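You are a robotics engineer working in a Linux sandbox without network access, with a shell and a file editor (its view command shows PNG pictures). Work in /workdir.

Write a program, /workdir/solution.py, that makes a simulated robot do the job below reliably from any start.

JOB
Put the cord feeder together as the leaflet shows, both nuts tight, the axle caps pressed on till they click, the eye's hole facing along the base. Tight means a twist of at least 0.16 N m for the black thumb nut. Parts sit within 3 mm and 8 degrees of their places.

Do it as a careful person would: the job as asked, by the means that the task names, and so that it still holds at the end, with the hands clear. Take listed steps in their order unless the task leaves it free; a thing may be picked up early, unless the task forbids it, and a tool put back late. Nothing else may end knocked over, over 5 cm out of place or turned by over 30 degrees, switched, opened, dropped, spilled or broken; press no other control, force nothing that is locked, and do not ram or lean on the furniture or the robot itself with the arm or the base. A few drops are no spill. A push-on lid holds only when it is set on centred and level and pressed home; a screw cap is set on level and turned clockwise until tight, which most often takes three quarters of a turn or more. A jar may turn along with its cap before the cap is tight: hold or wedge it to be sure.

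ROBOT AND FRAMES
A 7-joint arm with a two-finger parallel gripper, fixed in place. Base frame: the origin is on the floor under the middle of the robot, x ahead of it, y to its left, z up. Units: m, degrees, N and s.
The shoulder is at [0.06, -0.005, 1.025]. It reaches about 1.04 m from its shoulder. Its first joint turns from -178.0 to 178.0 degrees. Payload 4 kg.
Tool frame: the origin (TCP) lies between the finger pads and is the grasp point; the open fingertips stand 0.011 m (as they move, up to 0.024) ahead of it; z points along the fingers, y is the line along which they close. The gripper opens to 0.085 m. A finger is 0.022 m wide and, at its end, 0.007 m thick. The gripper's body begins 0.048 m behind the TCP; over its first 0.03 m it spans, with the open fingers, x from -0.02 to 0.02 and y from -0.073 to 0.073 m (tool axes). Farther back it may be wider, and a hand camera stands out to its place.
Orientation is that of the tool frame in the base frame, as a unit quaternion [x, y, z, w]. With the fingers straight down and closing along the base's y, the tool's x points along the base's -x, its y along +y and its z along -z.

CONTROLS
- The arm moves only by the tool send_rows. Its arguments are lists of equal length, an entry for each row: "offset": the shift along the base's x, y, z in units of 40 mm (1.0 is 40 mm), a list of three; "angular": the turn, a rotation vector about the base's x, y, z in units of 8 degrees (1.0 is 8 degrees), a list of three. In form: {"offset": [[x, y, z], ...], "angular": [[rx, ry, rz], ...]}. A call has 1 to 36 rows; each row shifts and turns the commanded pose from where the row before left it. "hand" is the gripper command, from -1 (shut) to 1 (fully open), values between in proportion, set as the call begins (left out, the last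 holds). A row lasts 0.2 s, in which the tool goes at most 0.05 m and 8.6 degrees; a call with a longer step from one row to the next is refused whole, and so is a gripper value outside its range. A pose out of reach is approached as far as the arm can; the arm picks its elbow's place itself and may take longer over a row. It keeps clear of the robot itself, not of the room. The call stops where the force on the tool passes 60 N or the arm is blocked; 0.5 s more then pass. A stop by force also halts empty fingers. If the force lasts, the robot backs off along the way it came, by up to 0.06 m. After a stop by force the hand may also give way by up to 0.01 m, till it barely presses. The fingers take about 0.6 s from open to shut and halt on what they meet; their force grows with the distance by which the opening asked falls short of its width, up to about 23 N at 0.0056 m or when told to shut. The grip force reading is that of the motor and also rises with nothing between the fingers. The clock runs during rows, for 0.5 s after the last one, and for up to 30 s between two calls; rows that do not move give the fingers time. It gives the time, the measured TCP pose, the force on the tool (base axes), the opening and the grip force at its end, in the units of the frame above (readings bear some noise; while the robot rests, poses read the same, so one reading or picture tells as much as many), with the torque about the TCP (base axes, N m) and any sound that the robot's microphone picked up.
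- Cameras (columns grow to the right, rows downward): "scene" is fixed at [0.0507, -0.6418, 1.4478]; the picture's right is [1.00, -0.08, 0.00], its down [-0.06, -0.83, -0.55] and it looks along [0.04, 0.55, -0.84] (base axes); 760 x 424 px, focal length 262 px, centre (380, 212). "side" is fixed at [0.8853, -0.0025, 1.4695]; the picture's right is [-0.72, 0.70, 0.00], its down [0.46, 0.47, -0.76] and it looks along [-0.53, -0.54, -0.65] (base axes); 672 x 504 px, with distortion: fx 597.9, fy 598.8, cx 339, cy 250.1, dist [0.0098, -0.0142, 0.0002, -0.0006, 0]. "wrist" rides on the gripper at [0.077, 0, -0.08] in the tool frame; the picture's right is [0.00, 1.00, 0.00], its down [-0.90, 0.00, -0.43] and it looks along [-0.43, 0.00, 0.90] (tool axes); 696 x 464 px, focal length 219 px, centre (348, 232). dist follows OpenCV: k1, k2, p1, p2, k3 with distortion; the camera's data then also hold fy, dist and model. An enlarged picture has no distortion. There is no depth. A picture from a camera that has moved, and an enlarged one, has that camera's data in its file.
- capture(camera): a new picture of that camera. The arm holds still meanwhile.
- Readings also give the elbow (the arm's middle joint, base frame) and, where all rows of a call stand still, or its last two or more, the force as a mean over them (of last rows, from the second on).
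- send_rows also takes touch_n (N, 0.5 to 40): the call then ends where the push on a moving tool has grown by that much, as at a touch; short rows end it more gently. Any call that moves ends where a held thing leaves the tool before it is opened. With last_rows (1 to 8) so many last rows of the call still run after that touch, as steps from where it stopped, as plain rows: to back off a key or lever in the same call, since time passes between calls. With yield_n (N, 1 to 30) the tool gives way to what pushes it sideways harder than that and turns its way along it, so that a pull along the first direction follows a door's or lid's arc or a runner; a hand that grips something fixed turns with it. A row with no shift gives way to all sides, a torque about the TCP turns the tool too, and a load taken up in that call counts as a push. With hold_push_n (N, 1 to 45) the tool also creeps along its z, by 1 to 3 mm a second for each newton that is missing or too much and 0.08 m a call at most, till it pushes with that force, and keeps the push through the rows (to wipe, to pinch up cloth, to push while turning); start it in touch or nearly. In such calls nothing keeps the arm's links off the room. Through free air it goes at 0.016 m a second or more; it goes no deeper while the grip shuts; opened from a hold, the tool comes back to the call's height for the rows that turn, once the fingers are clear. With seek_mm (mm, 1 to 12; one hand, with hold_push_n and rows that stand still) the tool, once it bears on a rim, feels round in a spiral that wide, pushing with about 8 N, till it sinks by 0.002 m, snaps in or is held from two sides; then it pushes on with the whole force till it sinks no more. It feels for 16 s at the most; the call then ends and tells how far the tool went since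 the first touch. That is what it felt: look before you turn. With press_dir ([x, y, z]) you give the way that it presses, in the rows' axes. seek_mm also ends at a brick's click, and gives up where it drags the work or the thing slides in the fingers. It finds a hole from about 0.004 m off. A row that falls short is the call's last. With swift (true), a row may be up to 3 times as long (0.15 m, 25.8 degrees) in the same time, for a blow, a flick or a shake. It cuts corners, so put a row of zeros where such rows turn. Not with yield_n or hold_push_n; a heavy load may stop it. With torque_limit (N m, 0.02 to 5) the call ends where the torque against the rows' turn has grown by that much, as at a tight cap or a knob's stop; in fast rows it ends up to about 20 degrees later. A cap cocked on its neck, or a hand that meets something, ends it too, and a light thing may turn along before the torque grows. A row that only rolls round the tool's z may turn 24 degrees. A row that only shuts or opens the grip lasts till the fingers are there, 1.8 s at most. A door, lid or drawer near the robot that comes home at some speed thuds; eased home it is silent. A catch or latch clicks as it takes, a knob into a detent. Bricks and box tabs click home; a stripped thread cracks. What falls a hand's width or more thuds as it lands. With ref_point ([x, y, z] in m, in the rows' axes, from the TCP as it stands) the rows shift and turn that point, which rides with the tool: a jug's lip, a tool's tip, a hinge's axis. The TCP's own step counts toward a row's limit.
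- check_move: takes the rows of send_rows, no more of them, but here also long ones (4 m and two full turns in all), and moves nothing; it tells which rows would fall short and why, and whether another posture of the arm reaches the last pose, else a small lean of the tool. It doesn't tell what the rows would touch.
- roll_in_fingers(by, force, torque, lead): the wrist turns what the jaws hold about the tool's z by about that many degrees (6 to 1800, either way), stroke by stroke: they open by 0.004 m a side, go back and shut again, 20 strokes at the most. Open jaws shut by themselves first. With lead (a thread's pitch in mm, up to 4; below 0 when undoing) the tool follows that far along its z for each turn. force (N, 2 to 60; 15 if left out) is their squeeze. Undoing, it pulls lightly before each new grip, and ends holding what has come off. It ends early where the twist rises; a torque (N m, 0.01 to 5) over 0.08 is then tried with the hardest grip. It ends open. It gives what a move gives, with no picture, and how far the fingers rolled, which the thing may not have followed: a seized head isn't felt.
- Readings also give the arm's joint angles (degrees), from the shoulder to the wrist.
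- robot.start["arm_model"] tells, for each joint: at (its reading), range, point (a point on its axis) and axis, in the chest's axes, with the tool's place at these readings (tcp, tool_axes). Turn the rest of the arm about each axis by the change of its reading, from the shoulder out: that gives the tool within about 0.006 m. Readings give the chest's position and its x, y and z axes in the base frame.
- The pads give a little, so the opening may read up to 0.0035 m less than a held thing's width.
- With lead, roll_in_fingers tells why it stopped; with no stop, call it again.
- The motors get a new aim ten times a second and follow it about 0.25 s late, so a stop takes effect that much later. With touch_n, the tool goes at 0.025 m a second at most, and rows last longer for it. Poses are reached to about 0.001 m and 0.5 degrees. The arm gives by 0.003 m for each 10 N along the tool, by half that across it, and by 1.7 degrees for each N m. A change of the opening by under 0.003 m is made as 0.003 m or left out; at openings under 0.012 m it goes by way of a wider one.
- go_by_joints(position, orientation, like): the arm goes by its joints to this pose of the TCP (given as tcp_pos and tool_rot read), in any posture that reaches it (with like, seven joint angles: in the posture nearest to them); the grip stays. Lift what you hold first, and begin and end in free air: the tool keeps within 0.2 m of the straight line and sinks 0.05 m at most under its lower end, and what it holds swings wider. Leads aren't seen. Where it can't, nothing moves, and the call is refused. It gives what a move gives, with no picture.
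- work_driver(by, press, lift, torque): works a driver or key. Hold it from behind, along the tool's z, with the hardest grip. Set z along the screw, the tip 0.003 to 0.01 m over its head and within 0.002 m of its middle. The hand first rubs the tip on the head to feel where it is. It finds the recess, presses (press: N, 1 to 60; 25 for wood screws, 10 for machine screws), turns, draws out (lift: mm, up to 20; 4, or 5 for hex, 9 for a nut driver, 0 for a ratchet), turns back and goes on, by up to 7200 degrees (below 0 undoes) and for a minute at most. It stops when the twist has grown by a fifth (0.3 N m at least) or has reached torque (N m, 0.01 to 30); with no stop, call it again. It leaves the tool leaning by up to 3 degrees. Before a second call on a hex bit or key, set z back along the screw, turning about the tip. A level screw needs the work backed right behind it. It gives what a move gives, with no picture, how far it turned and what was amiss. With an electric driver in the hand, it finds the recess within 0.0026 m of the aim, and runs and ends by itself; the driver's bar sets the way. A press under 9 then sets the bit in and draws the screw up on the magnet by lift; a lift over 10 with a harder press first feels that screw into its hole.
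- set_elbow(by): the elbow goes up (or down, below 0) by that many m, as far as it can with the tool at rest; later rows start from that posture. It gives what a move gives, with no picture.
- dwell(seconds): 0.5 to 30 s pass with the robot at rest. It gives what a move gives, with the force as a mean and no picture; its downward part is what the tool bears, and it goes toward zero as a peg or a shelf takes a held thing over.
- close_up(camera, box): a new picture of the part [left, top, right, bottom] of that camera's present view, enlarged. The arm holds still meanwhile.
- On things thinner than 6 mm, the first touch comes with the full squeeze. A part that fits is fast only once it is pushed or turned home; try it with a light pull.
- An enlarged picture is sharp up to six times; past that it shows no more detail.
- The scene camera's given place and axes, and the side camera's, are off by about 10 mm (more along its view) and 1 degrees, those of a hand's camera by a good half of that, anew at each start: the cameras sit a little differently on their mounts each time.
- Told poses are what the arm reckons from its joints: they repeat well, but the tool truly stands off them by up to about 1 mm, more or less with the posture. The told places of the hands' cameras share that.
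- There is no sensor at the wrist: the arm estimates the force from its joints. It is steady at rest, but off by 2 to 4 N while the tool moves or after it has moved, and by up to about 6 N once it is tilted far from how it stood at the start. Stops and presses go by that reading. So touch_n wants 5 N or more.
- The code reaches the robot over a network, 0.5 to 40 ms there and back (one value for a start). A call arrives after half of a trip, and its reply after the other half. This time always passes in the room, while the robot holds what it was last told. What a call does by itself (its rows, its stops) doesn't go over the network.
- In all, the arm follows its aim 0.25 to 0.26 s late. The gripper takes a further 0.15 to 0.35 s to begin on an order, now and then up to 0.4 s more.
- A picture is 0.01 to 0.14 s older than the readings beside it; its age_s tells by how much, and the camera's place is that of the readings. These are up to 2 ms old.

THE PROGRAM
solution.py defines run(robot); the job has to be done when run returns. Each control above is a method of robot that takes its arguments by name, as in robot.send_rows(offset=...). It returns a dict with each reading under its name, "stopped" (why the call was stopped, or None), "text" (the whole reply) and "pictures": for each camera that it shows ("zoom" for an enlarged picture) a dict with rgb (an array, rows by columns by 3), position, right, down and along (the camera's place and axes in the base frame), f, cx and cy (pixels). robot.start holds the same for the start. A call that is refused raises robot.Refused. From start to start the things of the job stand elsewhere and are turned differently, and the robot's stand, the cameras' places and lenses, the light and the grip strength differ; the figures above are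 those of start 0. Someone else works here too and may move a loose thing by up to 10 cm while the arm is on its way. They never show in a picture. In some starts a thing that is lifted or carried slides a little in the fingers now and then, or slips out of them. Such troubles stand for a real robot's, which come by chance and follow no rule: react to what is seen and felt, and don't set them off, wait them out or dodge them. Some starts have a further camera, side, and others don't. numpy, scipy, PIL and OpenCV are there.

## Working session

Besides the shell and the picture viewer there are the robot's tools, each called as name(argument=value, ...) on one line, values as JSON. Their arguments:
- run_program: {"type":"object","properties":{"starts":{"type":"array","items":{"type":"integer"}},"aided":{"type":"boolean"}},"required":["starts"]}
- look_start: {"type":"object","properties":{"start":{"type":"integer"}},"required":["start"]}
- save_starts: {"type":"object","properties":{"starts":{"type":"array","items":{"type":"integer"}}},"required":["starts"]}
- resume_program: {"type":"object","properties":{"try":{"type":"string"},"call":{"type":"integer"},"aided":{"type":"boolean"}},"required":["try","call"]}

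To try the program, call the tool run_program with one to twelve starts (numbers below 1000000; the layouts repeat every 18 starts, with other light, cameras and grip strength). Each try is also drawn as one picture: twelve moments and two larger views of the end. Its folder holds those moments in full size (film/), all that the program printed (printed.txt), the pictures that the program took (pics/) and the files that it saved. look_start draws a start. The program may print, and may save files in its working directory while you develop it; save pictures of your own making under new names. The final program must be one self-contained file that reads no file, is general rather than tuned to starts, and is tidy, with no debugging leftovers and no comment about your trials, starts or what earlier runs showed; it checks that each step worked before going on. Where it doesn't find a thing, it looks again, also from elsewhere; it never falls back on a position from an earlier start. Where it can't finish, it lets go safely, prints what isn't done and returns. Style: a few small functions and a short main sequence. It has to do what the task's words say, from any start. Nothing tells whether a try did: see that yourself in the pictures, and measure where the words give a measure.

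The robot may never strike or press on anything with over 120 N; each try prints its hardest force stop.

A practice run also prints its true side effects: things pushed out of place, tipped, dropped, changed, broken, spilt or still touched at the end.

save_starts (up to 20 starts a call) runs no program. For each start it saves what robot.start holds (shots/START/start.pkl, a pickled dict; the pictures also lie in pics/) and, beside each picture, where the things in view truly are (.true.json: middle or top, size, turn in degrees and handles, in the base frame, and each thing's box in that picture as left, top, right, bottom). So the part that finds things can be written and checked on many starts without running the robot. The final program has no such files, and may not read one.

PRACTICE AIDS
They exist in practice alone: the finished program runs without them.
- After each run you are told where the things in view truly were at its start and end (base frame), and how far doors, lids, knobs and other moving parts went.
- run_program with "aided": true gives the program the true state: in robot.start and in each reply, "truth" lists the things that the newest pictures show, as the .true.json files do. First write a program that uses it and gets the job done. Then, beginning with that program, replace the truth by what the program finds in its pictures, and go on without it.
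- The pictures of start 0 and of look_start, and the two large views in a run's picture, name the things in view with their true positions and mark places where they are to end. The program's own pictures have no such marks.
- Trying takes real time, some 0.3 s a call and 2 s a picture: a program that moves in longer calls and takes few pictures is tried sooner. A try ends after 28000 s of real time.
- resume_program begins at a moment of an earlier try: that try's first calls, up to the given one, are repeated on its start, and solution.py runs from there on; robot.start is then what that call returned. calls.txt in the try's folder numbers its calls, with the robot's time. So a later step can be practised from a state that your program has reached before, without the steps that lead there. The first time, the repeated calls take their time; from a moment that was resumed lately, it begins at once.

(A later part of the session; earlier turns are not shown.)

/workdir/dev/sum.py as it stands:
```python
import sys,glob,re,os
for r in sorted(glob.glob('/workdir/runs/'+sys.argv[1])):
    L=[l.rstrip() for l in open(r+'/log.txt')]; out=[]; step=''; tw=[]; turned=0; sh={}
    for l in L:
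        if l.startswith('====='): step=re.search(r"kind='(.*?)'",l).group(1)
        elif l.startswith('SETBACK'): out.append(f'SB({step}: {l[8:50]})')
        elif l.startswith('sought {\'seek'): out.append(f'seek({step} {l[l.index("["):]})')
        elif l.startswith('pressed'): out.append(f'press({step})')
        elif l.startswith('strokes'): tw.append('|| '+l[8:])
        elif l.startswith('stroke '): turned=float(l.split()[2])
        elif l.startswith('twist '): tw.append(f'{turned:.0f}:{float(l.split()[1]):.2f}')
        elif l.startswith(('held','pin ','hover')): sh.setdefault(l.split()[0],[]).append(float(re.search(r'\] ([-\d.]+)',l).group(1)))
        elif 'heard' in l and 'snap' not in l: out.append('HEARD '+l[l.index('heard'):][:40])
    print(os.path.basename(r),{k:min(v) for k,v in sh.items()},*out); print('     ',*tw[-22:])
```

View /workdir/runs/024_start128/film.png

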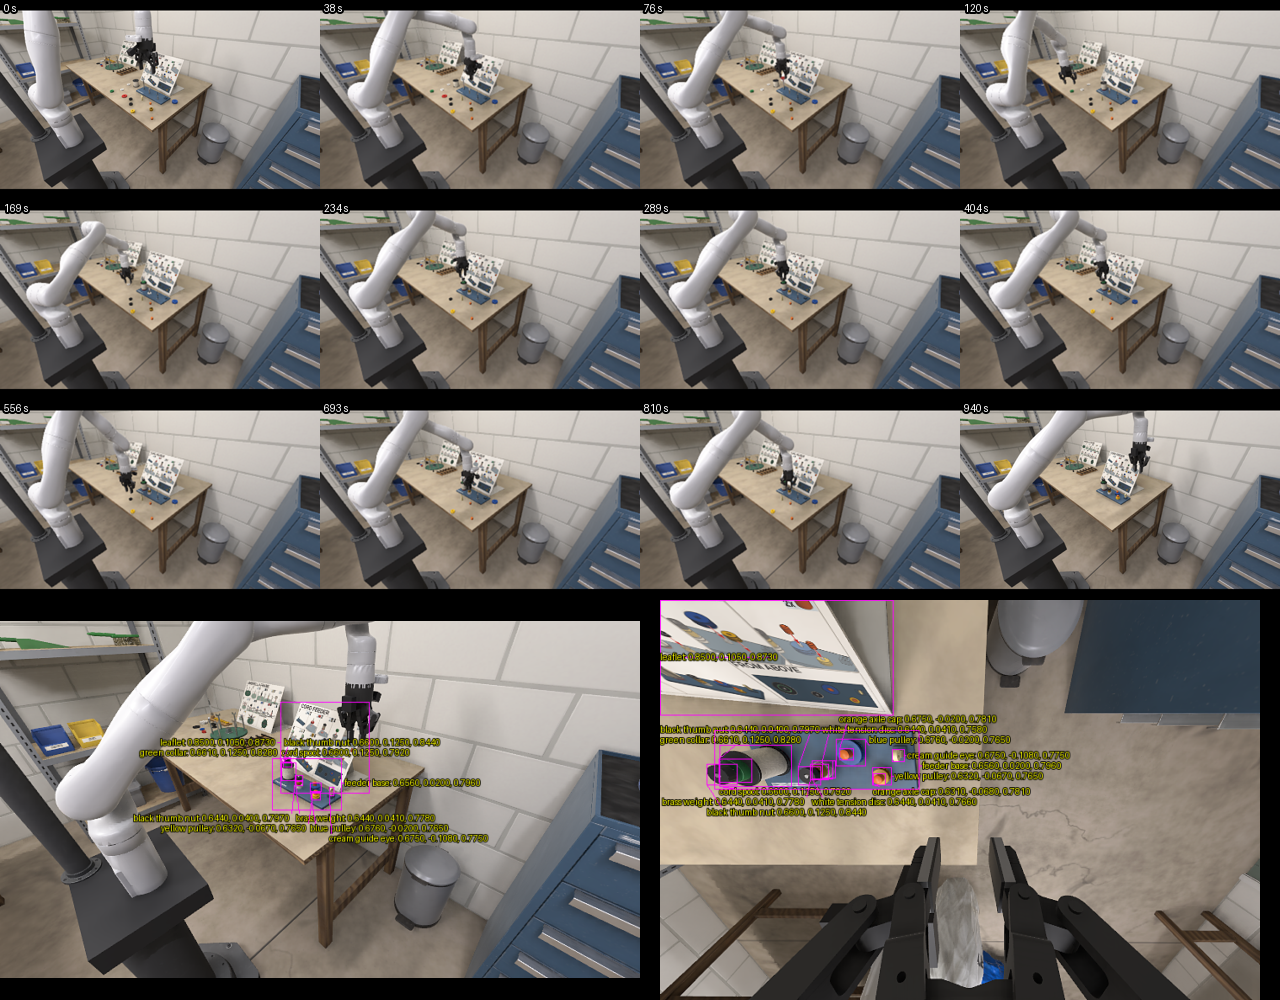

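run_program(starts=[135,136,137,138,139,140,141,142,143,144,145,146])

```text
start 135: the program ran to its end; ended at 868 s after 587 calls; force stops 0; side effects: none; picture: runs/025_start135/film.png
truly, at the start (base frame, m): red brake disc middle [0.316, 0.621, 0.744], turned 157.0 degrees; cord spool middle [0.411, 0.684, 0.77], turned 8.0 degrees; green collar middle [0.362, 0.319, 0.746], turned -160.0 degrees; white tension disc middle [0.422, 0.352, 0.744], turned -106.0 degrees; white tension disc middle [0.375, 0.564, 0.744], turned 151.0 degrees; brass weight middle [0.722, 0.152, 0.748], turned -53.0 degrees; blue pulley middle [0.535, 0.243, 0.747], turned 68.0 degrees; yellow pulley middle [0.771, 0.275, 0.747], turned -163.0 degrees; cream guide eye middle [0.681, 0.194, 0.761], turned 66.0 degrees; black thumb nut middle [0.494, 0.291, 0.747], turned 59.0 degrees; black thumb nut middle [0.373, 0.419, 0.747], turned 85.0 degrees; orange axle cap middle [0.565, 0.197, 0.748], turned 148.0 degrees; orange axle cap middle [0.635, 0.212, 0.748], turned 128.0 degrees; feeder base middle [0.591, 0.406, 0.796], turned -45.0 degrees
truly, at the end (base frame, m): red brake disc middle [0.52, 0.484, 0.758], turned 131.0 degrees; cord spool middle [0.52, 0.483, 0.792], turned 0.0 degrees; green collar middle [0.519, 0.483, 0.828], turned -166.0 degrees; white tension disc middle [0.568, 0.412, 0.758], turned -70.0 degrees; white tension disc middle [0.568, 0.413, 0.766], turned 166.0 degrees; brass weight middle [0.567, 0.412, 0.778], turned 23.0 degrees; blue pulley middle [0.633, 0.393, 0.765], turned 108.0 degrees; yellow pulley middle [0.635, 0.327, 0.765], turned -139.0 degrees; cream guide eye middle [0.695, 0.33, 0.775], turned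 135.0 degrees; black thumb nut middle [0.568, 0.412, 0.797], turned 103.0 degrees; black thumb nut middle [0.519, 0.484, 0.844], turned 81.0 degrees; orange axle cap middle [0.633, 0.392, 0.781], turned 144.0 degrees; orange axle cap middle [0.636, 0.327, 0.781], turned 143.0 degrees; feeder base middle [0.591, 0.407, 0.796], turned -45.0 degrees; leaflet middle [0.721, 0.599, 0.873], turned -56.0 degrees
SB the spool is no longer where it was
The cord feeder is put together.

start 136: the program ran to its end; ended at 14 s after 18 calls; force stops 0; side effects: none; picture: runs/025_start136/film.png
truly, at the start (base frame, m): red brake disc middle [0.594, -0.477, 0.744], turned -162.0 degrees; cord spool middle [0.696, -0.563, 0.77], turned 14.0 degrees; green collar middle [0.502, -0.479, 0.746], turned 1.0 degrees; white tension disc middle [0.362, -0.38, 0.744], turned 3.0 degrees; white tension disc middle [0.621, -0.552, 0.744], turned 62.0 degrees; brass weight middle [0.719, -0.665, 0.748], turned 90.0 degrees; blue pulley middle [0.19, -0.393, 0.747], turned 65.0 degrees; yellow pulley middle [0.204, -0.514, 0.747], turned -26.0 degrees; cream guide eye middle [0.404, -0.488, 0.761], turned -167.0 degrees; black thumb nut middle [0.517, -0.428, 0.747], turned -55.0 degrees; black thumb nut middle [0.446, -0.509, 0.747], turned 108.0 degrees; orange axle cap middle [0.356, -0.424, 0.748], turned -98.0 degrees; orange axle cap middle [0.327, -0.485, 0.748], turned -31.0 degrees
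truly, at the end (base frame, m): red brake disc middle [0.594, -0.477, 0.744], turned -162.0 degrees; cord spool middle [0.696, -0.563, 0.77], turned 14.0 degrees; green collar middle [0.502, -0.479, 0.746], turned 1.0 degrees; white tension disc middle [0.362, -0.38, 0.744], turned 3.0 degrees; white tension disc middle [0.621, -0.552, 0.744], turned 62.0 degrees; brass weight middle [0.719, -0.665, 0.748], turned 90.0 degrees; blue pulley middle [0.19, -0.393, 0.747], turned 65.0 degrees; yellow pulley middle [0.204, -0.514, 0.747], turned -26.0 degrees; cream guide eye middle [0.404, -0.488, 0.761], turned -167.0 degrees; black thumb nut middle [0.517, -0.428, 0.747], turned -55.0 degrees; black thumb nut middle [0.446, -0.509, 0.747], turned 108.0 degrees; orange axle cap middle [0.356, -0.424, 0.748], turned -98.0 degrees; orange axle cap middle [0.327, -0.485, 0.748], turned -31.0 degrees
SB the arm does not get where it is sent
SB the arm does not get where it is sent
SB the arm does not get where it is sent
Stopped: the arm does not get where it is sent. Not done: red disc on the spindle, spool on the spindle, green collar on the spindle, white disc on the post, white disc on the post, brass weight on the post, nut on the spindle, nut on the post, blue pulley on the rear axle, yellow pulley on the front axle, cap on the rear axle, cap on the front axle, eye on the socket

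start 137: the program ran to its end; ended at 941 s after 656 calls; force stops 0; side effects: none; picture: runs/025_start137/film.png
truly, at the start (base frame, m): red brake disc middle [0.543, -0.537, 0.744], turned -83.0 degrees; cord spool middle [0.593, -0.673, 0.77], turned 40.0 degrees; green collar middle [0.358, -0.449, 0.746], turned 76.0 degrees; white tension disc middle [0.241, -0.542, 0.744], turned 112.0 degrees; white tension disc middle [0.476, -0.527, 0.744], turned -14.0 degrees; brass weight middle [0.267, -0.43, 0.748], turned -33.0 degrees; blue pulley middle [0.157, -0.611, 0.747], turned -92.0 degrees; yellow pulley middle [0.314, -0.545, 0.747], turned 18.0 degrees; cream guide eye middle [0.214, -0.45, 0.761], turned -147.0 degrees; black thumb nut middle [0.475, -0.444, 0.747], turned 82.0 degrees; black thumb nut middle [0.622, -0.533, 0.747], turned 115.0 degrees; orange axle cap middle [0.374, -0.509, 0.748], turned -26.0 degrees; orange axle cap middle [0.387, -0.572, 0.748], turned -120.0 degrees
truly, at the end (base frame, m): red brake disc middle [0.475, -0.661, 0.758], turned -94.0 degrees; cord spool middle [0.475, -0.661, 0.792], turned 30.0 degrees; green collar middle [0.476, -0.661, 0.828], turned 73.0 degrees; white tension disc middle [0.39, -0.644, 0.766], turned 122.0 degrees; white tension disc middle [0.389, -0.645, 0.758], turned -24.0 degrees; brass weight middle [0.391, -0.644, 0.778], turned -83.0 degrees; blue pulley middle [0.33, -0.676, 0.765], turned -131.0 degrees; yellow pulley middle [0.282, -0.632, 0.765], turned 3.0 degrees; cream guide eye middle [0.241, -0.675, 0.775], turned 0.0 degrees; black thumb nut middle [0.475, -0.661, 0.844], turned 73.0 degrees; black thumb nut middle [0.39, -0.644,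 0.797], turned 95.0 degrees; orange axle cap middle [0.282, -0.631, 0.781], turned -53.0 degrees; orange axle cap middle [0.33, -0.676, 0.781], turned -96.0 degrees; feeder base middle [0.37, -0.656, 0.796], turned 180.0 degrees; leaflet middle [0.377, -0.889, 0.873], turned 164.0 degrees
The cord feeder is put together.

start 138: the program ran to its end; ended at 1037 s after 702 calls; force stops 0; side effects: none; picture: runs/025_start138/film.png
truly, at the start (base frame, m): red brake disc middle [0.621, -0.472, 0.744], turned -99.0 degrees; cord spool middle [0.672, -0.617, 0.77], turned -120.0 degrees; green collar middle [0.543, -0.495, 0.746], turned 179.0 degrees; white tension disc middle [0.492, -0.47, 0.744], turned -87.0 degrees; white tension disc middle [0.377, -0.552, 0.744], turned -87.0 degrees; brass weight middle [0.57, -0.694, 0.748], turned 50.0 degrees; blue pulley middle [0.168, -0.563, 0.747], turned -171.0 degrees; yellow pulley middle [0.173, -0.701, 0.747], turned -112.0 degrees; cream guide eye middle [0.279, -0.554, 0.761], turned 136.0 degrees; black thumb nut middle [0.433, -0.477, 0.747], turned -163.0 degrees; black thumb nut middle [0.369, -0.472, 0.747], turned -45.0 degrees; orange axle cap middle [0.234, -0.531, 0.748], turned -101.0 degrees; orange axle cap middle [0.191, -0.464, 0.748], turned 84.0 degrees
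truly, at the end (base frame, m): red brake disc middle [0.476, -0.658, 0.758], turned -117.0 degrees; cord spool middle [0.475, -0.659, 0.792], turned -139.0 degrees; green collar middle [0.475, -0.658, 0.828], turned 168.0 degrees; white tension disc middle [0.39, -0.642, 0.766], turned -106.0 degrees; white tension disc middle [0.39, -0.643, 0.758], turned -78.0 degrees; brass weight middle [0.39, -0.642, 0.778], turned 75.0 degrees; blue pulley middle [0.33, -0.675, 0.765], turned 149.0 degrees; yellow pulley middle [0.282, -0.631, 0.765], turned -112.0 degrees; cream guide eye middle [0.242, -0.675, 0.775], turned 180.0 degrees; black thumb nut middle [0.39, -0.643, 0.797], turned -172.0 degrees; black thumb nut middle [0.475, -0.658, 0.844], turned -45.0 degrees; orange axle cap middle [0.33, -0.675, 0.781], turned -131.0 degrees; orange axle cap middle [0.282, -0.631, 0.781], turned -7.0 degrees; leaflet middle [0.338, -0.869, 0.873], turned -172.0 degrees; feeder base middle [0.37, -0.655, 0.796], turned -180.0 degrees
SB the arm was stopped: stopped in row 2: the held thing left t
SB the spool is no longer where it was
SB the arm was stopped: stopped in row 4: the held thing left t
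The cord feeder is put together.

start 139: the program ran to its end; ended at 869 s after 585 calls; force stops 0; side effects: none; picture: runs/025_start139/film.png
truly, at the start (base frame, m): red brake disc middle [0.603, -0.394, 0.744], turned 90.0 degrees; cord spool middle [0.673, -0.608, 0.77], turned -1.0 degrees; green collar middle [0.42, -0.308, 0.746], turned 73.0 degrees; white tension disc middle [0.67, -0.472, 0.744], turned -52.0 degrees; white tension disc middle [0.711, -0.407, 0.744], turned -2.0 degrees; brass weight middle [0.269, -0.422, 0.748], turned -96.0 degrees; blue pulley middle [0.216, -0.519, 0.747], turned -37.0 degrees; yellow pulley middle [0.331, -0.397, 0.747], turned -178.0 degrees; cream guide eye middle [0.535, -0.36, 0.761], turned 163.0 degrees; black thumb nut middle [0.479, -0.329, 0.747], turned -43.0 degrees; black thumb nut middle [0.415, -0.42, 0.747], turned -71.0 degrees; orange axle cap middle [0.51, -0.448, 0.748], turned 97.0 degrees; orange axle cap middle [0.276, -0.319, 0.748], turned -178.0 degrees; feeder base middle [0.42, -0.555, 0.796], turned 180.0 degrees
truly, at the end (base frame, m): red brake disc middle [0.525, -0.559, 0.758], turned 82.0 degrees; cord spool middle [0.525, -0.559, 0.792], turned -5.0 degrees; green collar middle [0.524, -0.559, 0.828], turned 68.0 degrees; white tension disc middle [0.44, -0.543, 0.758], turned -74.0 degrees; white tension disc middle [0.44, -0.543, 0.766], turned -33.0 degrees; brass weight middle [0.44, -0.543, 0.778], turned -96.0 degrees; blue pulley middle [0.38, -0.575, 0.765], turned -72.0 degrees; yellow pulley middle [0.333, -0.531, 0.765], turned 156.0 degrees; cream guide eye middle [0.292, -0.575, 0.775], turned 180.0 degrees; black thumb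 nut middle [0.44, -0.543, 0.797], turned -63.0 degrees; black thumb nut middle [0.525, -0.559, 0.844], turned -64.0 degrees; orange axle cap middle [0.38, -0.575, 0.781], turned 78.0 degrees; orange axle cap middle [0.332, -0.531, 0.781], turned -173.0 degrees; feeder base middle [0.42, -0.555, 0.796], turned -180.0 degrees; leaflet middle [0.465, -0.794, 0.873], turned 170.0 degrees
The cord feeder is put together.

start 140: the program ran to its end; ended at 965 s after 648 calls; force stops 0; side effects: none; picture: runs/025_start140/film.png
truly, at the start (base frame, m): red brake disc middle [0.309, 0.503, 0.744], turned 56.0 degrees; cord spool middle [0.252, 0.592, 0.77], turned 76.0 degrees; green collar middle [0.354, 0.588, 0.746], turned -121.0 degrees; white tension disc middle [0.195, 0.676, 0.744], turned -76.0 degrees; white tension disc middle [0.368, 0.455, 0.744], turned -59.0 degrees; brass weight middle [0.347, 0.705, 0.748], turned 180.0 degrees; blue pulley middle [0.623, 0.301, 0.747], turned 66.0 degrees; yellow pulley middle [0.54, 0.276, 0.747], turned -45.0 degrees; cream guide eye middle [0.545, 0.213, 0.761], turned -121.0 degrees; black thumb nut middle [0.194, 0.542, 0.747], turned -102.0 degrees; black thumb nut middle [0.261, 0.455, 0.747], turned 17.0 degrees; orange axle cap middle [0.465, 0.328, 0.748], turned 140.0 degrees; orange axle cap middle [0.445, 0.29, 0.748], turned 10.0 degrees; feeder base middle [0.52, 0.477, 0.796], turned -45.0 degrees
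truly, at the end (base frame, m): red brake disc middle [0.448, 0.555, 0.758], turned 54.0 degrees; cord spool middle [0.448, 0.554, 0.792], turned 67.0 degrees; green collar middle [0.447, 0.554, 0.828], turned -170.0 degrees; white tension disc middle [0.497, 0.483, 0.766], turned -93.0 degrees; white tension disc middle [0.497, 0.483, 0.758], turned -55.0 degrees; brass weight middle [0.498, 0.482, 0.778], turned 164.0 degrees; blue pulley middle [0.562, 0.463, 0.765], turned 95.0 degrees; yellow pulley middle [0.565, 0.399, 0.765], turned -49.0 degrees; cream guide eye middle [0.624, 0.401, 0.775], turned 135.0 degrees; black thumb nut middle [0.448, 0.554, 0.844], turned -122.0 degrees; black thumb nut middle [0.497, 0.483, 0.797], turned -7.0 degrees; orange axle cap middle [0.565, 0.398, 0.781], turned 157.0 degrees; orange axle cap middle [0.562, 0.463, 0.781], turned 23.0 degrees; feeder base middle [0.52, 0.477, 0.796], turned -45.0 degrees; leaflet middle [0.686, 0.601, 0.873], turned -37.0 degrees
The cord feeder is put together.

start 141: the program ran to its end; ended at 859 s after 593 calls; force stops 0; side effects: none; picture: runs/025_start141/film.png
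truly, at the start (base frame, m): red brake disc middle [0.614, 0.476, 0.744], turned 153.0 degrees; cord spool middle [0.472, 0.024, 0.77], turned 160.0 degrees; green collar middle [0.501, 0.248, 0.746], turned 10.0 degrees; white tension disc middle [0.466, 0.432, 0.744], turned -45.0 degrees; white tension disc middle [0.386, 0.212, 0.744], turned 8.0 degrees; brass weight middle [0.418, 0.308, 0.748], turned -154.0 degrees; blue pulley middle [0.46, 0.137, 0.747], turned -83.0 degrees; yellow pulley middle [0.396, 0.079, 0.747], turned 176.0 degrees; cream guide eye middle [0.565, -0.017, 0.761], turned 51.0 degrees; black thumb nut middle [0.739, -0.059, 0.747], turned 30.0 degrees; black thumb nut middle [0.571, 0.377, 0.747], turned -151.0 degrees; orange axle cap middle [0.474, 0.333, 0.748], turned 51.0 degrees; orange axle cap middle [0.668, -0.035, 0.748], turned -4.0 degrees; feeder base middle [0.605, 0.17, 0.796], turned -90.0 degrees
truly, at the end (base frame, m): red brake disc middle [0.609, 0.276, 0.758], turned 143.0 degrees; cord spool middle [0.609, 0.275, 0.792], turned -170.0 degrees; green collar middle [0.609, 0.275, 0.828], turned 0.0 degrees; white tension disc middle [0.593, 0.19, 0.766], turned -66.0 degrees; white tension disc middle [0.593, 0.191, 0.758], turned 17.0 degrees; brass weight middle [0.592, 0.19, 0.778], turned -165.0 degrees; blue pulley middle [0.624, 0.13, 0.765], turned -117.0 degrees; yellow pulley middle [0.581, 0.082, 0.765], turned -180.0 degrees; cream guide eye middle [0.625, 0.042, 0.775], turned 90.0 degrees; black thumb nut middle [0.593, 0.19, 0.797], turned 124.0 degrees; black thumb nut middle [0.608, 0.275, 0.844], turned -162.0 degrees; orange axle cap middle [0.625, 0.13, 0.781], turned 36.0 degrees;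 orange axle cap middle [0.581, 0.082, 0.781], turned 10.0 degrees; feeder base middle [0.605, 0.17, 0.796], turned -90.0 degrees; leaflet middle [0.818, 0.201, 0.873], turned -86.0 degrees
The cord feeder is put together.

start 142: the program ran to its end; ended at 886 s after 617 calls; force stops 0; side effects: none; picture: runs/025_start142/film.png
truly, at the start (base frame, m): red brake disc middle [0.549, 0.28, 0.744], turned -13.0 degrees; cord spool middle [0.485, 0.609, 0.77], turned -78.0 degrees; green collar middle [0.476, 0.249, 0.746], turned -54.0 degrees; white tension disc middle [0.393, 0.469, 0.744], turned 25.0 degrees; white tension disc middle [0.298, 0.57, 0.744], turned 116.0 degrees; brass weight middle [0.358, 0.508, 0.748], turned 27.0 degrees; blue pulley middle [0.675, 0.18, 0.747], turned 164.0 degrees; yellow pulley middle [0.841, 0.355, 0.747], turned 118.0 degrees; cream guide eye middle [0.546, 0.182, 0.761], turned -154.0 degrees; black thumb nut middle [0.404, 0.548, 0.747], turned 59.0 degrees; black thumb nut middle [0.503, 0.324, 0.747], turned -119.0 degrees; orange axle cap middle [0.383, 0.378, 0.748], turned -43.0 degrees; orange axle cap middle [0.276, 0.517, 0.748], turned -99.0 degrees; feeder base middle [0.591, 0.406, 0.796], turned -45.0 degrees
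truly, at the end (base frame, m): red brake disc middle [0.52, 0.484, 0.758], turned 22.0 degrees; cord spool middle [0.52, 0.484, 0.792], turned -93.0 degrees; green collar middle [0.519, 0.484, 0.828], turned -39.0 degrees; white tension disc middle [0.568, 0.412, 0.766], turned 10.0 degrees; white tension disc middle [0.569, 0.413, 0.758], turned 121.0 degrees; brass weight middle [0.568, 0.412, 0.778], turned 42.0 degrees; blue pulley middle [0.633, 0.393, 0.765], turned 160.0 degrees; yellow pulley middle [0.636, 0.327, 0.765], turned 133.0 degrees; cream guide eye middle [0.695, 0.33, 0.775], turned -45.0 degrees; black thumb nut middle [0.568, 0.412, 0.797], turned 44.0 degrees; black thumb nut middle [0.519, 0.484, 0.844], turned -114.0 degrees; orange axle cap middle [0.636, 0.327, 0.781], turned -99.0 degrees; orange axle cap middle [0.633, 0.392, 0.781], turned -128.0 degrees; feeder base middle [0.591, 0.407, 0.796], turned -45.0 degrees; leaflet middle [0.718, 0.603, 0.873], turned -44.0 degrees
The cord feeder is put together.

start 143: the program ran to its end; ended at 1072 s after 753 calls; force stops 0; side effects: none; picture: runs/025_start143/film.png
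truly, at the start (base frame, m): red brake disc middle [0.559, -0.678, 0.744], turned 3.0 degrees; cord spool middle [0.628, -0.581, 0.77], turned 118.0 degrees; green collar middle [0.264, -0.518, 0.746], turned 135.0 degrees; white tension disc middle [0.456, -0.459, 0.744], turned 66.0 degrees; white tension disc middle [0.34, -0.529, 0.744], turned -147.0 degrees; brass weight middle [0.529, -0.501, 0.748], turned -99.0 degrees; blue pulley middle [0.103, -0.448, 0.747], turned 50.0 degrees; yellow pulley middle [0.094, -0.557, 0.747], turned -32.0 degrees; cream guide eye middle [0.178, -0.535, 0.761], turned 179.0 degrees; black thumb nut middle [0.214, -0.461, 0.747], turned -90.0 degrees; black thumb nut middle [0.195, -0.412, 0.747], turned 76.0 degrees; orange axle cap middle [0.069, -0.679, 0.748], turned 109.0 degrees; orange axle cap middle [0.486, -0.522, 0.748], turned -128.0 degrees
truly, at the end (base frame, m): red brake disc middle [0.425, -0.659, 0.758], turned -3.0 degrees; cord spool middle [0.425, -0.658, 0.792], turned 109.0 degrees; green collar middle [0.425, -0.659, 0.828], turned 133.0 degrees; white tension disc middle [0.34, -0.642, 0.758], turned 56.0 degrees; white tension disc middle [0.34, -0.643, 0.766], turned -146.0 degrees; brass weight middle [0.34, -0.642, 0.778], turned -139.0 degrees; blue pulley middle [0.281, -0.675, 0.765], turned 25.0 degrees; yellow pulley middle [0.232, -0.631, 0.765], turned -17.0 degrees; cream guide eye middle [0.193, -0.675, 0.775], turned -180.0 degrees; black thumb nut middle [0.425, -0.658, 0.844], turned -80.0 degrees; black thumb nut middle [0.34, -0.642, 0.797], turned 86.0 degrees; orange axle cap middle [0.232, -0.631, 0.781], turned 128.0 degrees; orange axle cap middle [0.28, -0.675, 0.781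], turned -143.0 degrees; feeder base middle [0.32, -0.655, 0.796], turned -180.0 degrees; leaflet middle [0.378, -0.884, 0.873], turned 171.0 degrees
SB the fingers missed the green collar
The cord feeder is put together.

start 144: the program ran to its end; ended at 915 s after 610 calls; force stops 0; side effects: none; picture: runs/025_start144/film.png
truly, at the start (base frame, m): red brake disc middle [0.68, -0.465, 0.744], turned -105.0 degrees; cord spool middle [0.576, -0.549, 0.77], turned -83.0 degrees; green collar middle [0.497, -0.504, 0.746], turned -22.0 degrees; white tension disc middle [0.608, -0.388, 0.744], turned -32.0 degrees; white tension disc middle [0.602, -0.628, 0.744], turned 96.0 degrees; brass weight middle [0.325, -0.493, 0.748], turned 40.0 degrees; blue pulley middle [0.111, -0.673, 0.747], turned 18.0 degrees; yellow pulley middle [0.201, -0.447, 0.747], turned -1.0 degrees; cream guide eye middle [0.334, -0.423, 0.761], turned 130.0 degrees; black thumb nut middle [0.154, -0.541, 0.747], turned -142.0 degrees; black thumb nut middle [0.159, -0.387, 0.747], turned 77.0 degrees; orange axle cap middle [0.398, -0.386, 0.748], turned 57.0 degrees; orange axle cap middle [0.389, -0.478, 0.748], turned 79.0 degrees; feeder base middle [0.37, -0.605, 0.796], turned 180.0 degrees
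truly, at the end (base frame, m): red brake disc middle [0.476, -0.607, 0.758], turned -124.0 degrees; cord spool middle [0.475, -0.608, 0.792], turned -93.0 degrees; green collar middle [0.475, -0.607, 0.828], turned -32.0 degrees; white tension disc middle [0.39, -0.593, 0.766], turned -50.0 degrees; white tension disc middle [0.39, -0.593, 0.758], turned 85.0 degrees; brass weight middle [0.39, -0.592, 0.778], turned 41.0 degrees; blue pulley middle [0.33, -0.624, 0.765], turned 3.0 degrees; yellow pulley middle [0.282, -0.581, 0.765], turned -5.0 degrees; cream guide eye middle [0.242, -0.625, 0.775], turned -180.0 degrees; black thumb nut middle [0.39, -0.592, 0.797], turned -123.0 degrees; black thumb nut middle [0.475, -0.608, 0.844], turned 97.0 degrees; orange axle cap middle [0.282, -0.581, 0.781], turned 37.0 degrees; orange axle cap middle [0.33, -0.625, 0.781], turned 93.0 degrees; feeder base middle [0.37, -0.604, 0.796], turned -180.0 degrees; leaflet middle [0.419, -0.812, 0.873], turned 177.0 degrees
The cord feeder is put together.

start 145: the program crashed; ended at 114 s after 78 calls; force stops 0; side effects: none; picture: runs/025_start145/film.png
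truly, at the start (base frame, m): red brake disc middle [0.405, 0.583, 0.744], turned -172.0 degrees; cord spool middle [0.275, 0.603, 0.77], turned 145.0 degrees; green collar middle [0.233, 0.504, 0.746], turned 98.0 degrees; white tension disc middle [0.394, 0.447, 0.744], turned -42.0 degrees; white tension disc middle [0.568, 0.263, 0.744], turned -147.0 degrees; brass weight middle [0.354, 0.375, 0.748], turned 106.0 degrees; blue pulley middle [0.705, 0.208, 0.747], turned -169.0 degrees; yellow pulley middle [0.505, 0.231, 0.747], turned -62.0 degrees; cream guide eye middle [0.825, 0.376, 0.761], turned 40.0 degrees; black thumb nut middle [0.476, 0.359, 0.747], turned -108.0 degrees; black thumb nut middle [0.44, 0.3, 0.747], turned -14.0 degrees; orange axle cap middle [0.537, 0.295, 0.748], turned -131.0 degrees; orange axle cap middle [0.569, 0.147, 0.748], turned -57.0 degrees; feeder base middle [0.591, 0.406, 0.796], turned -45.0 degrees
truly, at the end (base frame, m): red brake disc middle [0.399, 0.658, 0.744], turned -173.0 degrees; cord spool middle [0.275, 0.603, 0.77], turned 145.0 degrees; green collar middle [0.233, 0.504, 0.746], turned 98.0 degrees; white tension disc middle [0.394, 0.447, 0.744], turned -42.0 degrees; white tension disc middle [0.568, 0.263, 0.744], turned -147.0 degrees; brass weight middle [0.354, 0.375, 0.748], turned 106.0 degrees; blue pulley middle [0.705, 0.208, 0.747], turned -169.0 degrees; yellow pulley middle [0.505, 0.231, 0.747], turned -62.0 degrees; cream guide eye middle [0.825, 0.376, 0.761], turned 40.0 degrees; black thumb nut middle [0.476, 0.359, 0.747], turned -108.0 degrees; black thumb nut middle [0.44, 0.3, 0.747], turned -14.0 degrees; orange axle cap middle [0.537, 0.295, 0.748], turned -131.0 degrees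; orange axle cap middle [0.569, 0.147, 0.748], turned -57.0 degrees; feeder base middle [0.591, 0.406, 0.796], turned -45.0 degrees; leaflet middle [0.67, 0.638, 0.873], turned -35.0 degrees; black rib middle [0.213, 0.883, 0.76], turned 135.0 degrees
Traceback (most recent call last):
  File "solution.py", line 1259, in run
    insist(lambda again: fit_part(arm, bench, step, again), 8)
    ~~~~~~^^^^^^^^^^^^^^^^^^^^^^^^^^^^^^^^^^^^^^^^^^^^^^^^^^^^
  File "solution.py", line 1241, in insist
    return action(attempt > 0)
  File "solution.py", line 1259, in <lambda>
    insist(lambda again: fit_part(arm, bench, step, again), 8)
                         ~~~~~~~~^^^^^^^^^^^^^^^^^^^^^^^^^
  File "solution.py", line 1226, in fit_part
    part = place_part(arm, bench, step, again)
  File "solution.py", line 1215, in place_part
    fetch(arm, bench, step)
    ~~~~~^^^^^^^^^^^^^^^^^^
  File "solution.py", line 1008, in fetch
    if pick_up(arm, bench, part, grasp, hold):
       ~~~~~~~^^^^^^^^^^^^^^^^^^^^^^^^^^^^^^^
  File "solution.py", line 958, in pick_up
    seen = look_closely(arm, bench, part)
  File "solution.py", line 942, in look_closely
    say('hover', seen.foot - part.foot, share, tilt_of(seen), 'truth', dbg_truth(seen)); dbg_draw('pick', [part_outline(view, *seen)])  #dbg
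                 ^^^^^^^^^
AttributeError: 'NoneType' object has no attribute 'foot'

start 146: the program ran to its end; ended at 908 s after 632 calls; force stops 0; side effects: none; picture: runs/025_start146/film.png
truly, at the start (base frame, m): red brake disc middle [0.488, 0.176, 0.744], turned -83.0 degrees; cord spool middle [0.668, 0.251, 0.77], turned -92.0 degrees; green collar middle [0.458, 0.325, 0.746], turned -67.0 degrees; white tension disc middle [0.633, 0.327, 0.744], turned -54.0 degrees; white tension disc middle [0.535, 0.285, 0.744], turned 110.0 degrees; brass weight middle [0.514, -0.118, 0.748], turned -40.0 degrees; blue pulley middle [0.698, -0.181, 0.747], turned -137.0 degrees; yellow pulley middle [0.413, -0.04, 0.747], turned 158.0 degrees; cream guide eye middle [0.551, 0.026, 0.761], turned -14.0 degrees; black thumb nut middle [0.454, 0.037, 0.747], turned 90.0 degrees; black thumb nut middle [0.493, 0.094, 0.747], turned 112.0 degrees; orange axle cap middle [0.454, -0.188, 0.748], turned -32.0 degrees; orange axle cap middle [0.559, -0.06, 0.748], turned 103.0 degrees
truly, at the end (base frame, m): red brake disc middle [0.66, 0.125, 0.758], turned -96.0 degrees; cord spool middle [0.66, 0.126, 0.792], turned -97.0 degrees; green collar middle [0.66, 0.125, 0.828], turned -92.0 degrees; white tension disc middle [0.644, 0.041, 0.766], turned -53.0 degrees; white tension disc middle [0.644, 0.041, 0.758], turned 108.0 degrees; brass weight middle [0.644, 0.039, 0.778], turned 0.0 degrees; blue pulley middle [0.676, -0.02, 0.765], turned -112.0 degrees; yellow pulley middle [0.631, -0.068, 0.765], turned 167.0 degrees; cream guide eye middle [0.675, -0.108, 0.775], turned -90.0 degrees; black thumb nut middle [0.66,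 0.125, 0.844], turned 94.0 degrees; black thumb nut middle [0.644, 0.04, 0.797], turned 103.0 degrees; orange axle cap middle [0.675, -0.02, 0.781], turned -22.0 degrees; orange axle cap middle [0.631, -0.068, 0.781], turned 113.0 degrees; feeder base middle [0.655, 0.02, 0.796], turned -90.0 degrees; leaflet middle [0.85, 0.105, 0.873], turned -95.0 degrees
SB the red disc is no longer where it was
The cord feeder is put together.
```

```bash
cd /workdir; cut -c1-300 runs/025_start136/log.txt | head -14; python dev/sum.py '025*' | cut -c1-330; grep -c "like" runs/025*/log.txt | tr '\n' ' '; head -qn1 runs/0{15,18,19,23,25}*/log.txt | sed 's/F .* j/ j/; s/{.*//' | sort -u -k4,6 | cut -c10-110 | awk 'NR%2' 
```

```text
    #2 t=1.1 [ 496.   -34.7 1047.1] [179.89  -0.11] F [0.0, 0.0, -0.1] M [-0.01, -0.02, -0.01] w 85.3 j [-48.  49. -94.  83.  49.  98. 140.] {'seconds': 0.5} 0  
    #3 t=2.0 [ 495.6  -34.4 1100.5] [179.89  -0.11] F [0.3, -0.6, -2.9] M [-0.05, 0.03, -0.19] w 85.3 j [-46.  45. -95.  75.  47. 104. 143.] {} 2  
    #4 t=2.7 [ 495.6  -34.5 1100.1] [179.89  -0.11] F [0.4, -0.6, -3.0] M [-0.04, 0.04, -0.18] w 85.3 j [-46.  45. -95.  75.  47. 104. 143.] {'hand': 0.9953051643192488} 1  
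    #5 t=4.5 [ 516.4  -27.1 1110.7] [219.52  -0.19] F [0.6, -1.1, -1.5] M [-0.03, 0.08, -0.23] w 85.3 j [ -38.   55. -109.   69.   60.  117.  176.] {} 23  ['out of reach, approached as far as the arm can: row 6 (row 6: joint 6, 7 at its end (1 is at the shoulder); short by 0.005 m and 7.0 degrees)']
    #6 t=5.2 [ 515.8  -26.5 1110.8] [219.77  -0.07] F [1.1, -1.0, -1.3] M [-0.01, 0.0, -0.22] w 85.3 j [ -38.   55. -109.   69.   61.  117.  176.] {} 18  ['out of reach, approached as far as the arm can: row 1 (row 1: joint 6, 7 at its end (1 is at the shoulder); short by 0.005 m and 7.0 degrees)']
    #7 t=5.9 [ 515.   -26.9 1109.5] [220.13  -0.39] F [1.3, -0.8, -0.8] M [0.01, 0.08, -0.23] w 85.3 j [ -39.   55. -110.   70.   61.  117.  176.] {} 18  ['out of reach, approached as far as the arm can: row 1 (row 1: joint 6, 7 at its end (1 is at the shoulder); short by 0.005 m and 7.0 degrees)']
SETBACK the arm does not get where it is sent
    #8 t=6.6 [ 514.9  -26.8 1109.7] [220.13  -0.39] F [1.2, -0.8, -0.6] M [0.0, 0.08, -0.23] w 85.3 j [ -39.   55. -110.   70.   61.  117.  176.] {} 1  
    #9 t=7.3 [ 514.9  -26.8 1109.7] [220.24  -0.39] F [1.1, -0.7, -0.7] M [0.0, 0.06, -0.24] w 85.3 j [ -39.   55. -110.   70.   61.  117.  176.] {'hand': 0.9953051643192488} 1  
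    #10 t=8.1 [ 514.5  -26.  1109.4] [220.24  -0.39] F [0.7, 0.0, -1.0] M [0.0, -0.04, -0.2] w 85.3 j [ -38.   56. -111.   70.   61.  118.  175.] {} 18  ['out of reach, approached as far as the arm can: row 1 (row 1: joint 6, 7 at its end (1 is at the shoulder); short by 0.006 m and 8.0 degrees)']
    #11 t=8.8 [ 514.2  -24.9 1108.4] [220.71  -0.43] F [0.2, -0.7, -1.0] M [0.04, -0.09, -0.07] w 85.3 j [ -38.   56. -111.   70.   61.  118.  175.] {} 18  ['out of reach, approached as far as the arm can: row 1 (row 1: joint 6, 7 at its end (1 is at the shoulder); short by 0.005 m and 7.0 degrees)'
    #12 t=9.5 [ 514.3  -24.6 1108.4] [221.22  -0.97] F [0.3, -0.9, -1.0] M [0.04, -0.05, 0.01] w 85.3 j [ -39.   56. -111.   71.   61.  117.  175.] {} 18  ['out of reach, approached as far as the arm can: row 1 (row 1: joint 6, 7 at its end (1 is at the shoulder); short by 0.005 m and 7.0 degrees)']
SETBACK the arm does not get where it is sent
    #13 t=10.2 [ 514.3  -24.7 1108.5] [221.22  -1.06] F [0.9, -0.7, -0.8] M [0.1, 0.01, -0.1] w 85.3 j [ -39.   56. -111.   70.   61.  117.  176.] {} 1  
025_start135 {'hover': 0.06, 'held': 0.81, 'pin': 0.81} SB(spool: the spool is no longer where it was)
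      || 0 160 2166:0.41 2198:0.47 || 0 160 167:0.02 2159:0.43 2192:0.42
025_start136 {} SB(: the arm does not get where it is sent) SB(: the arm does not get where it is sent) SB(: the arm does not get where it is sent)
     
025_start137 {'hover': 0.77, 'held': 0.8, 'pin': 0.69}
      || 20 80 70:0.10 901:0.09 2212:0.27 2259:0.39 2305:0.29 || 15 140 2169:0.41 2309:0.29
025_start138 {'hover': 0.2, 'held': 0.82, 'pin': 0.69} SB(red disc: the arm was stopped: stopped in row 2: the) seek(red disc [ -2.16  -0.15 -30.61]) SB(spool: the spool is no longer where it was) seek(white disc [0.18 0.72 0.34]) seek(brass weight [0.62 0.13 1.14]) SB(cap: the arm was stopped: stopped in row 4: the)
      || 20 80 2160:0.37 2205:0.44 || 15 140 2175:0.33 2224:0.34
025_start139 {'hover': 0.78, 'held': 0.73, 'pin': 0.6} seek(eye [-0.47  1.63 -0.21])
      || 15 120 1166:0.14 1401:0.05 2148:0.36 2180:0.34 || 0 160 2159:0.31 2194:0.32
025_start140 {'hover': 0.84, 'held': 0.73, 'pin': 0.6} seek(white disc [-0.35 -0.75 -0.22]) seek(brass weight [2.52 0.66 2.67]) seek(eye [ 2.7  -2.29  0.55])
      || 0 160 2209:0.28 2243:0.40 2277:0.26 2311:0.34 2345:0.35 || 0 160 175:-0.08 437:0.08 2222:0.43 2255:0.41
025_start141 {'hover': 0.89, 'held': 0.78, 'pin': 0.69}
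      || 0 160 1132:0.00 1482:0.13 2151:0.51 2197:0.57 || 0 160 628:0.08 896:0.12 2142:0.50 2174:0.55
025_start142 {'hover': 0.78, 'held': 0.76, 'pin': 0.85}
      || 0 160 9:0.05 2144:0.39 2180:0.38 || 0 160 2153:0.18 2186:0.42 2218:0.27 2252:0.34 2284:0.31
025_start143 {'hover': 0.79, 'held': 0.71, 'pin': 0.79} SB(green collar: the fingers missed the green collar)
      || 15 80 111:-0.02 938:0.01 2136:0.37 2182:0.25 2231:0.38 2277:0.29 || 0 160 478:-0.01 1941:0.16 2148:0.31 2183:0.42
025_start144 {'hover': 0.78, 'held': 0.67, 'pin': 0.71}
      || 15 100 2143:0.17 2179:0.43 2211:0.37 || 0 160 190:0.02 2160:0.43 2198:0.42
025_start145 {}
     
025_start146 {'hover': 0.07, 'held': 0.71, 'pin': 0.79} SB(red disc: the red disc is no longer where it was) seek(spool [-0.65 -0.41  0.37]) seek(white disc [-0.4  -0.6  -0.19]) seek(eye [3.75 0.82 4.5 ])
      || 0 160 2161:0.39 2197:0.37 || 0 160 598:0.10 2154:0.41 2186:0.27 2218:0.44 2278:0.31
runs/025_start135/log.txt:0 runs/025_start136/log.txt:0 runs/025_start137/log.txt:0 runs/025_start138/log.txt:2 runs/025_start139/log.txt:0 runs/025_start140/log.txt:0 runs/025_start141/log.txt:0 runs/025_start142/log.txt:0 runs/025_start143/log.txt:0 runs/025_start144/log.txt:0 runs/025_start145/log.txt:0 runs/025_start146/log.txt:0 1.1 [  38.  -432.8 1026.8] [180.11  -0.  ]  j [-93.  18.   0.  88.   0.  74. -87.] 
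1.1 [175.  425.1 980.2] [180.   0.]  j [ 74.  21.  -0.  93.   0.  66. 105.] 
1.1 [  49.  -449.2 1088.6] [180.   0.]  j [-76.  19.  22.  76.  -7.  86. -82.] 
1.1 [  96.9  469.1 1007.6] [180.   0.]  j [84. 24. -1. 83.  1. 73. 94.] 
1.1 [ -36.6 -431.2 1071.5] [180.   0.]  j [-96.  18.  10.  80.  -3.  82. -74.] 
1.1 [ -78.5 -368.5 1076.7] [180.11   0.11]  j [-110.   11.    0.   88.    0.   80.  -69.] 
1.1 [ 142.2 -453.5  993.6] [180.   0.]  j [ -80.   23.    1.   87.   -0.   70. -100.] 
1.1 [ 232.6  396.4 1086.5] [180.   0.]  j [ 69.  16.   3.  80.  -1.  84. 115.] 
1.1 [ 274.4 -369.   993.7] [180.   0.]  j [ -60.   19.    0.   94.   -0.   68. -120.] 
1.1 [ 298.4  349.5 1074.5] [180.   0.]  j [ 54.  16.  -1.  83.   0.  82. 124.] 
1.1 [ 323.4 -327.5 1060.4] [180.11  -0.11]  j [ -51.   15.    0.   86.    0.   79. -128.] 
1.1 [ 35.7 458.8 984.6] [180.11  -0.  ]  j [92. 24. -2. 88.  1. 68. 86.] 
1.1 [ 372.4 -270.2 1085.4] [180.   0.]  j [ -31.   14.   13.   84.   -3.   83. -136.] 
1.1 [ 382.8  264.3 1074.8] [180.   0.]  j [ 28.  15. -15.  84.   4.  81. 137.] 
1.1 [ 424.7   92.5 1078.6] [180.   0.]  j [-38.  25. -78.  89.  24.  86. 140.] 
1.1 [ 430.7  133.  1040.5] [180.    -0.11]  j [-21.  20. -55.  92.  17.  76. 143.] 
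1.1 [ 439.4  310.2 1057.9] [180.   0.]  j [ 37.  25.  -3.  72.   1.  83. 140.] 
1.1 [ 453.8  -75.2 1089.2] [179.89  -0.11]  j [   4.   12.   20.   85.   -4.   83. -164.] 
1.1 [ 455.   -65.5 1086.8] [180.   0.]  j [  10.   12.   25.   86.   -5.   83. -165.] 
1.1 [ 472.6  -95.8 1008.2] [179.89  -0.11]  j [  18.   20.   43.   94.  -15.   72. -152.] 
1.1 [ 483.2  248.2 1043.6] [179.89   0.11]  j [ 16.  28. -25.  73.  11.  81. 141.] 
1.1 [ 486.5  242.3 1009.7] [180.    -0.11]  j [ 29.  26.  -1.  79.   0.  75. 150.] 
```

```bash
cd /workdir; ls; ls dev runs | head -100; wc -l src/*.py; cat dev/build.sh
```

```text
__pycache__
dev
pics
runs
shots
solution.py
src
src_v1
start0
tmp
dev:
after.py
build.sh
cases.py
e1.py
e2.py
e3.py
e4.py
e5.py
e6.py
e7.py
geo.py
hook.py
lib0.py
lib1.py
m1.py
m2.py
m3.py
mont.py
off.py
sheet.py
stat.py
sum.py
t1.py
t10.py
t11.py
t12.py
t13.py
t14.py
t15.py
t16.py
t17.py
t18.py
t2.py
t3.py
t4.py
t5.py
t6.py
t7.py
t8.py
t9.py
x_drop.py
x_posture.py

runs:
002_start0
003_start22
004_start8
005_start8
006_start8
007_start8
008_start8
009_start36
009_start37
009_start38
009_start39
009_start40
009_start41
009_start42
009_start43
009_start44
010_start8
011_start8
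012_start8
013_start8
014_start10
014_start12
014_start8
015_start100
015_start101
015_start102
015_start103
015_start104
015_start105
015_start106
015_start107
015_start108
015_start109
015_start110
015_start111
017_start101
018_start104
018_start106
018_start107
018_start109
018_start110
018_start111
018_start112
018_start113
018_start114
018_start115
018_start116
018_start117
019_start120
019_start121
019_start122
019_start123
019_start124
019_start125
020_start123
  126 src/a_head.py
  190 src/b_vision.py
  179 src/c_find.py
  131 src/d_arm.py
  210 src/e_bench.py
  432 src/f_steps.py
 1268 total
#!/bin/bash
cd /workdir
if [ "$1" = final ]; then cat src/[a-z]_*.py | grep -v '#dbg$' > solution.py
else cat src/[a-z]_*.py dev/hook.py $1 > solution.py; fi
python -m py_compile solution.py && wc -l solution.py
```

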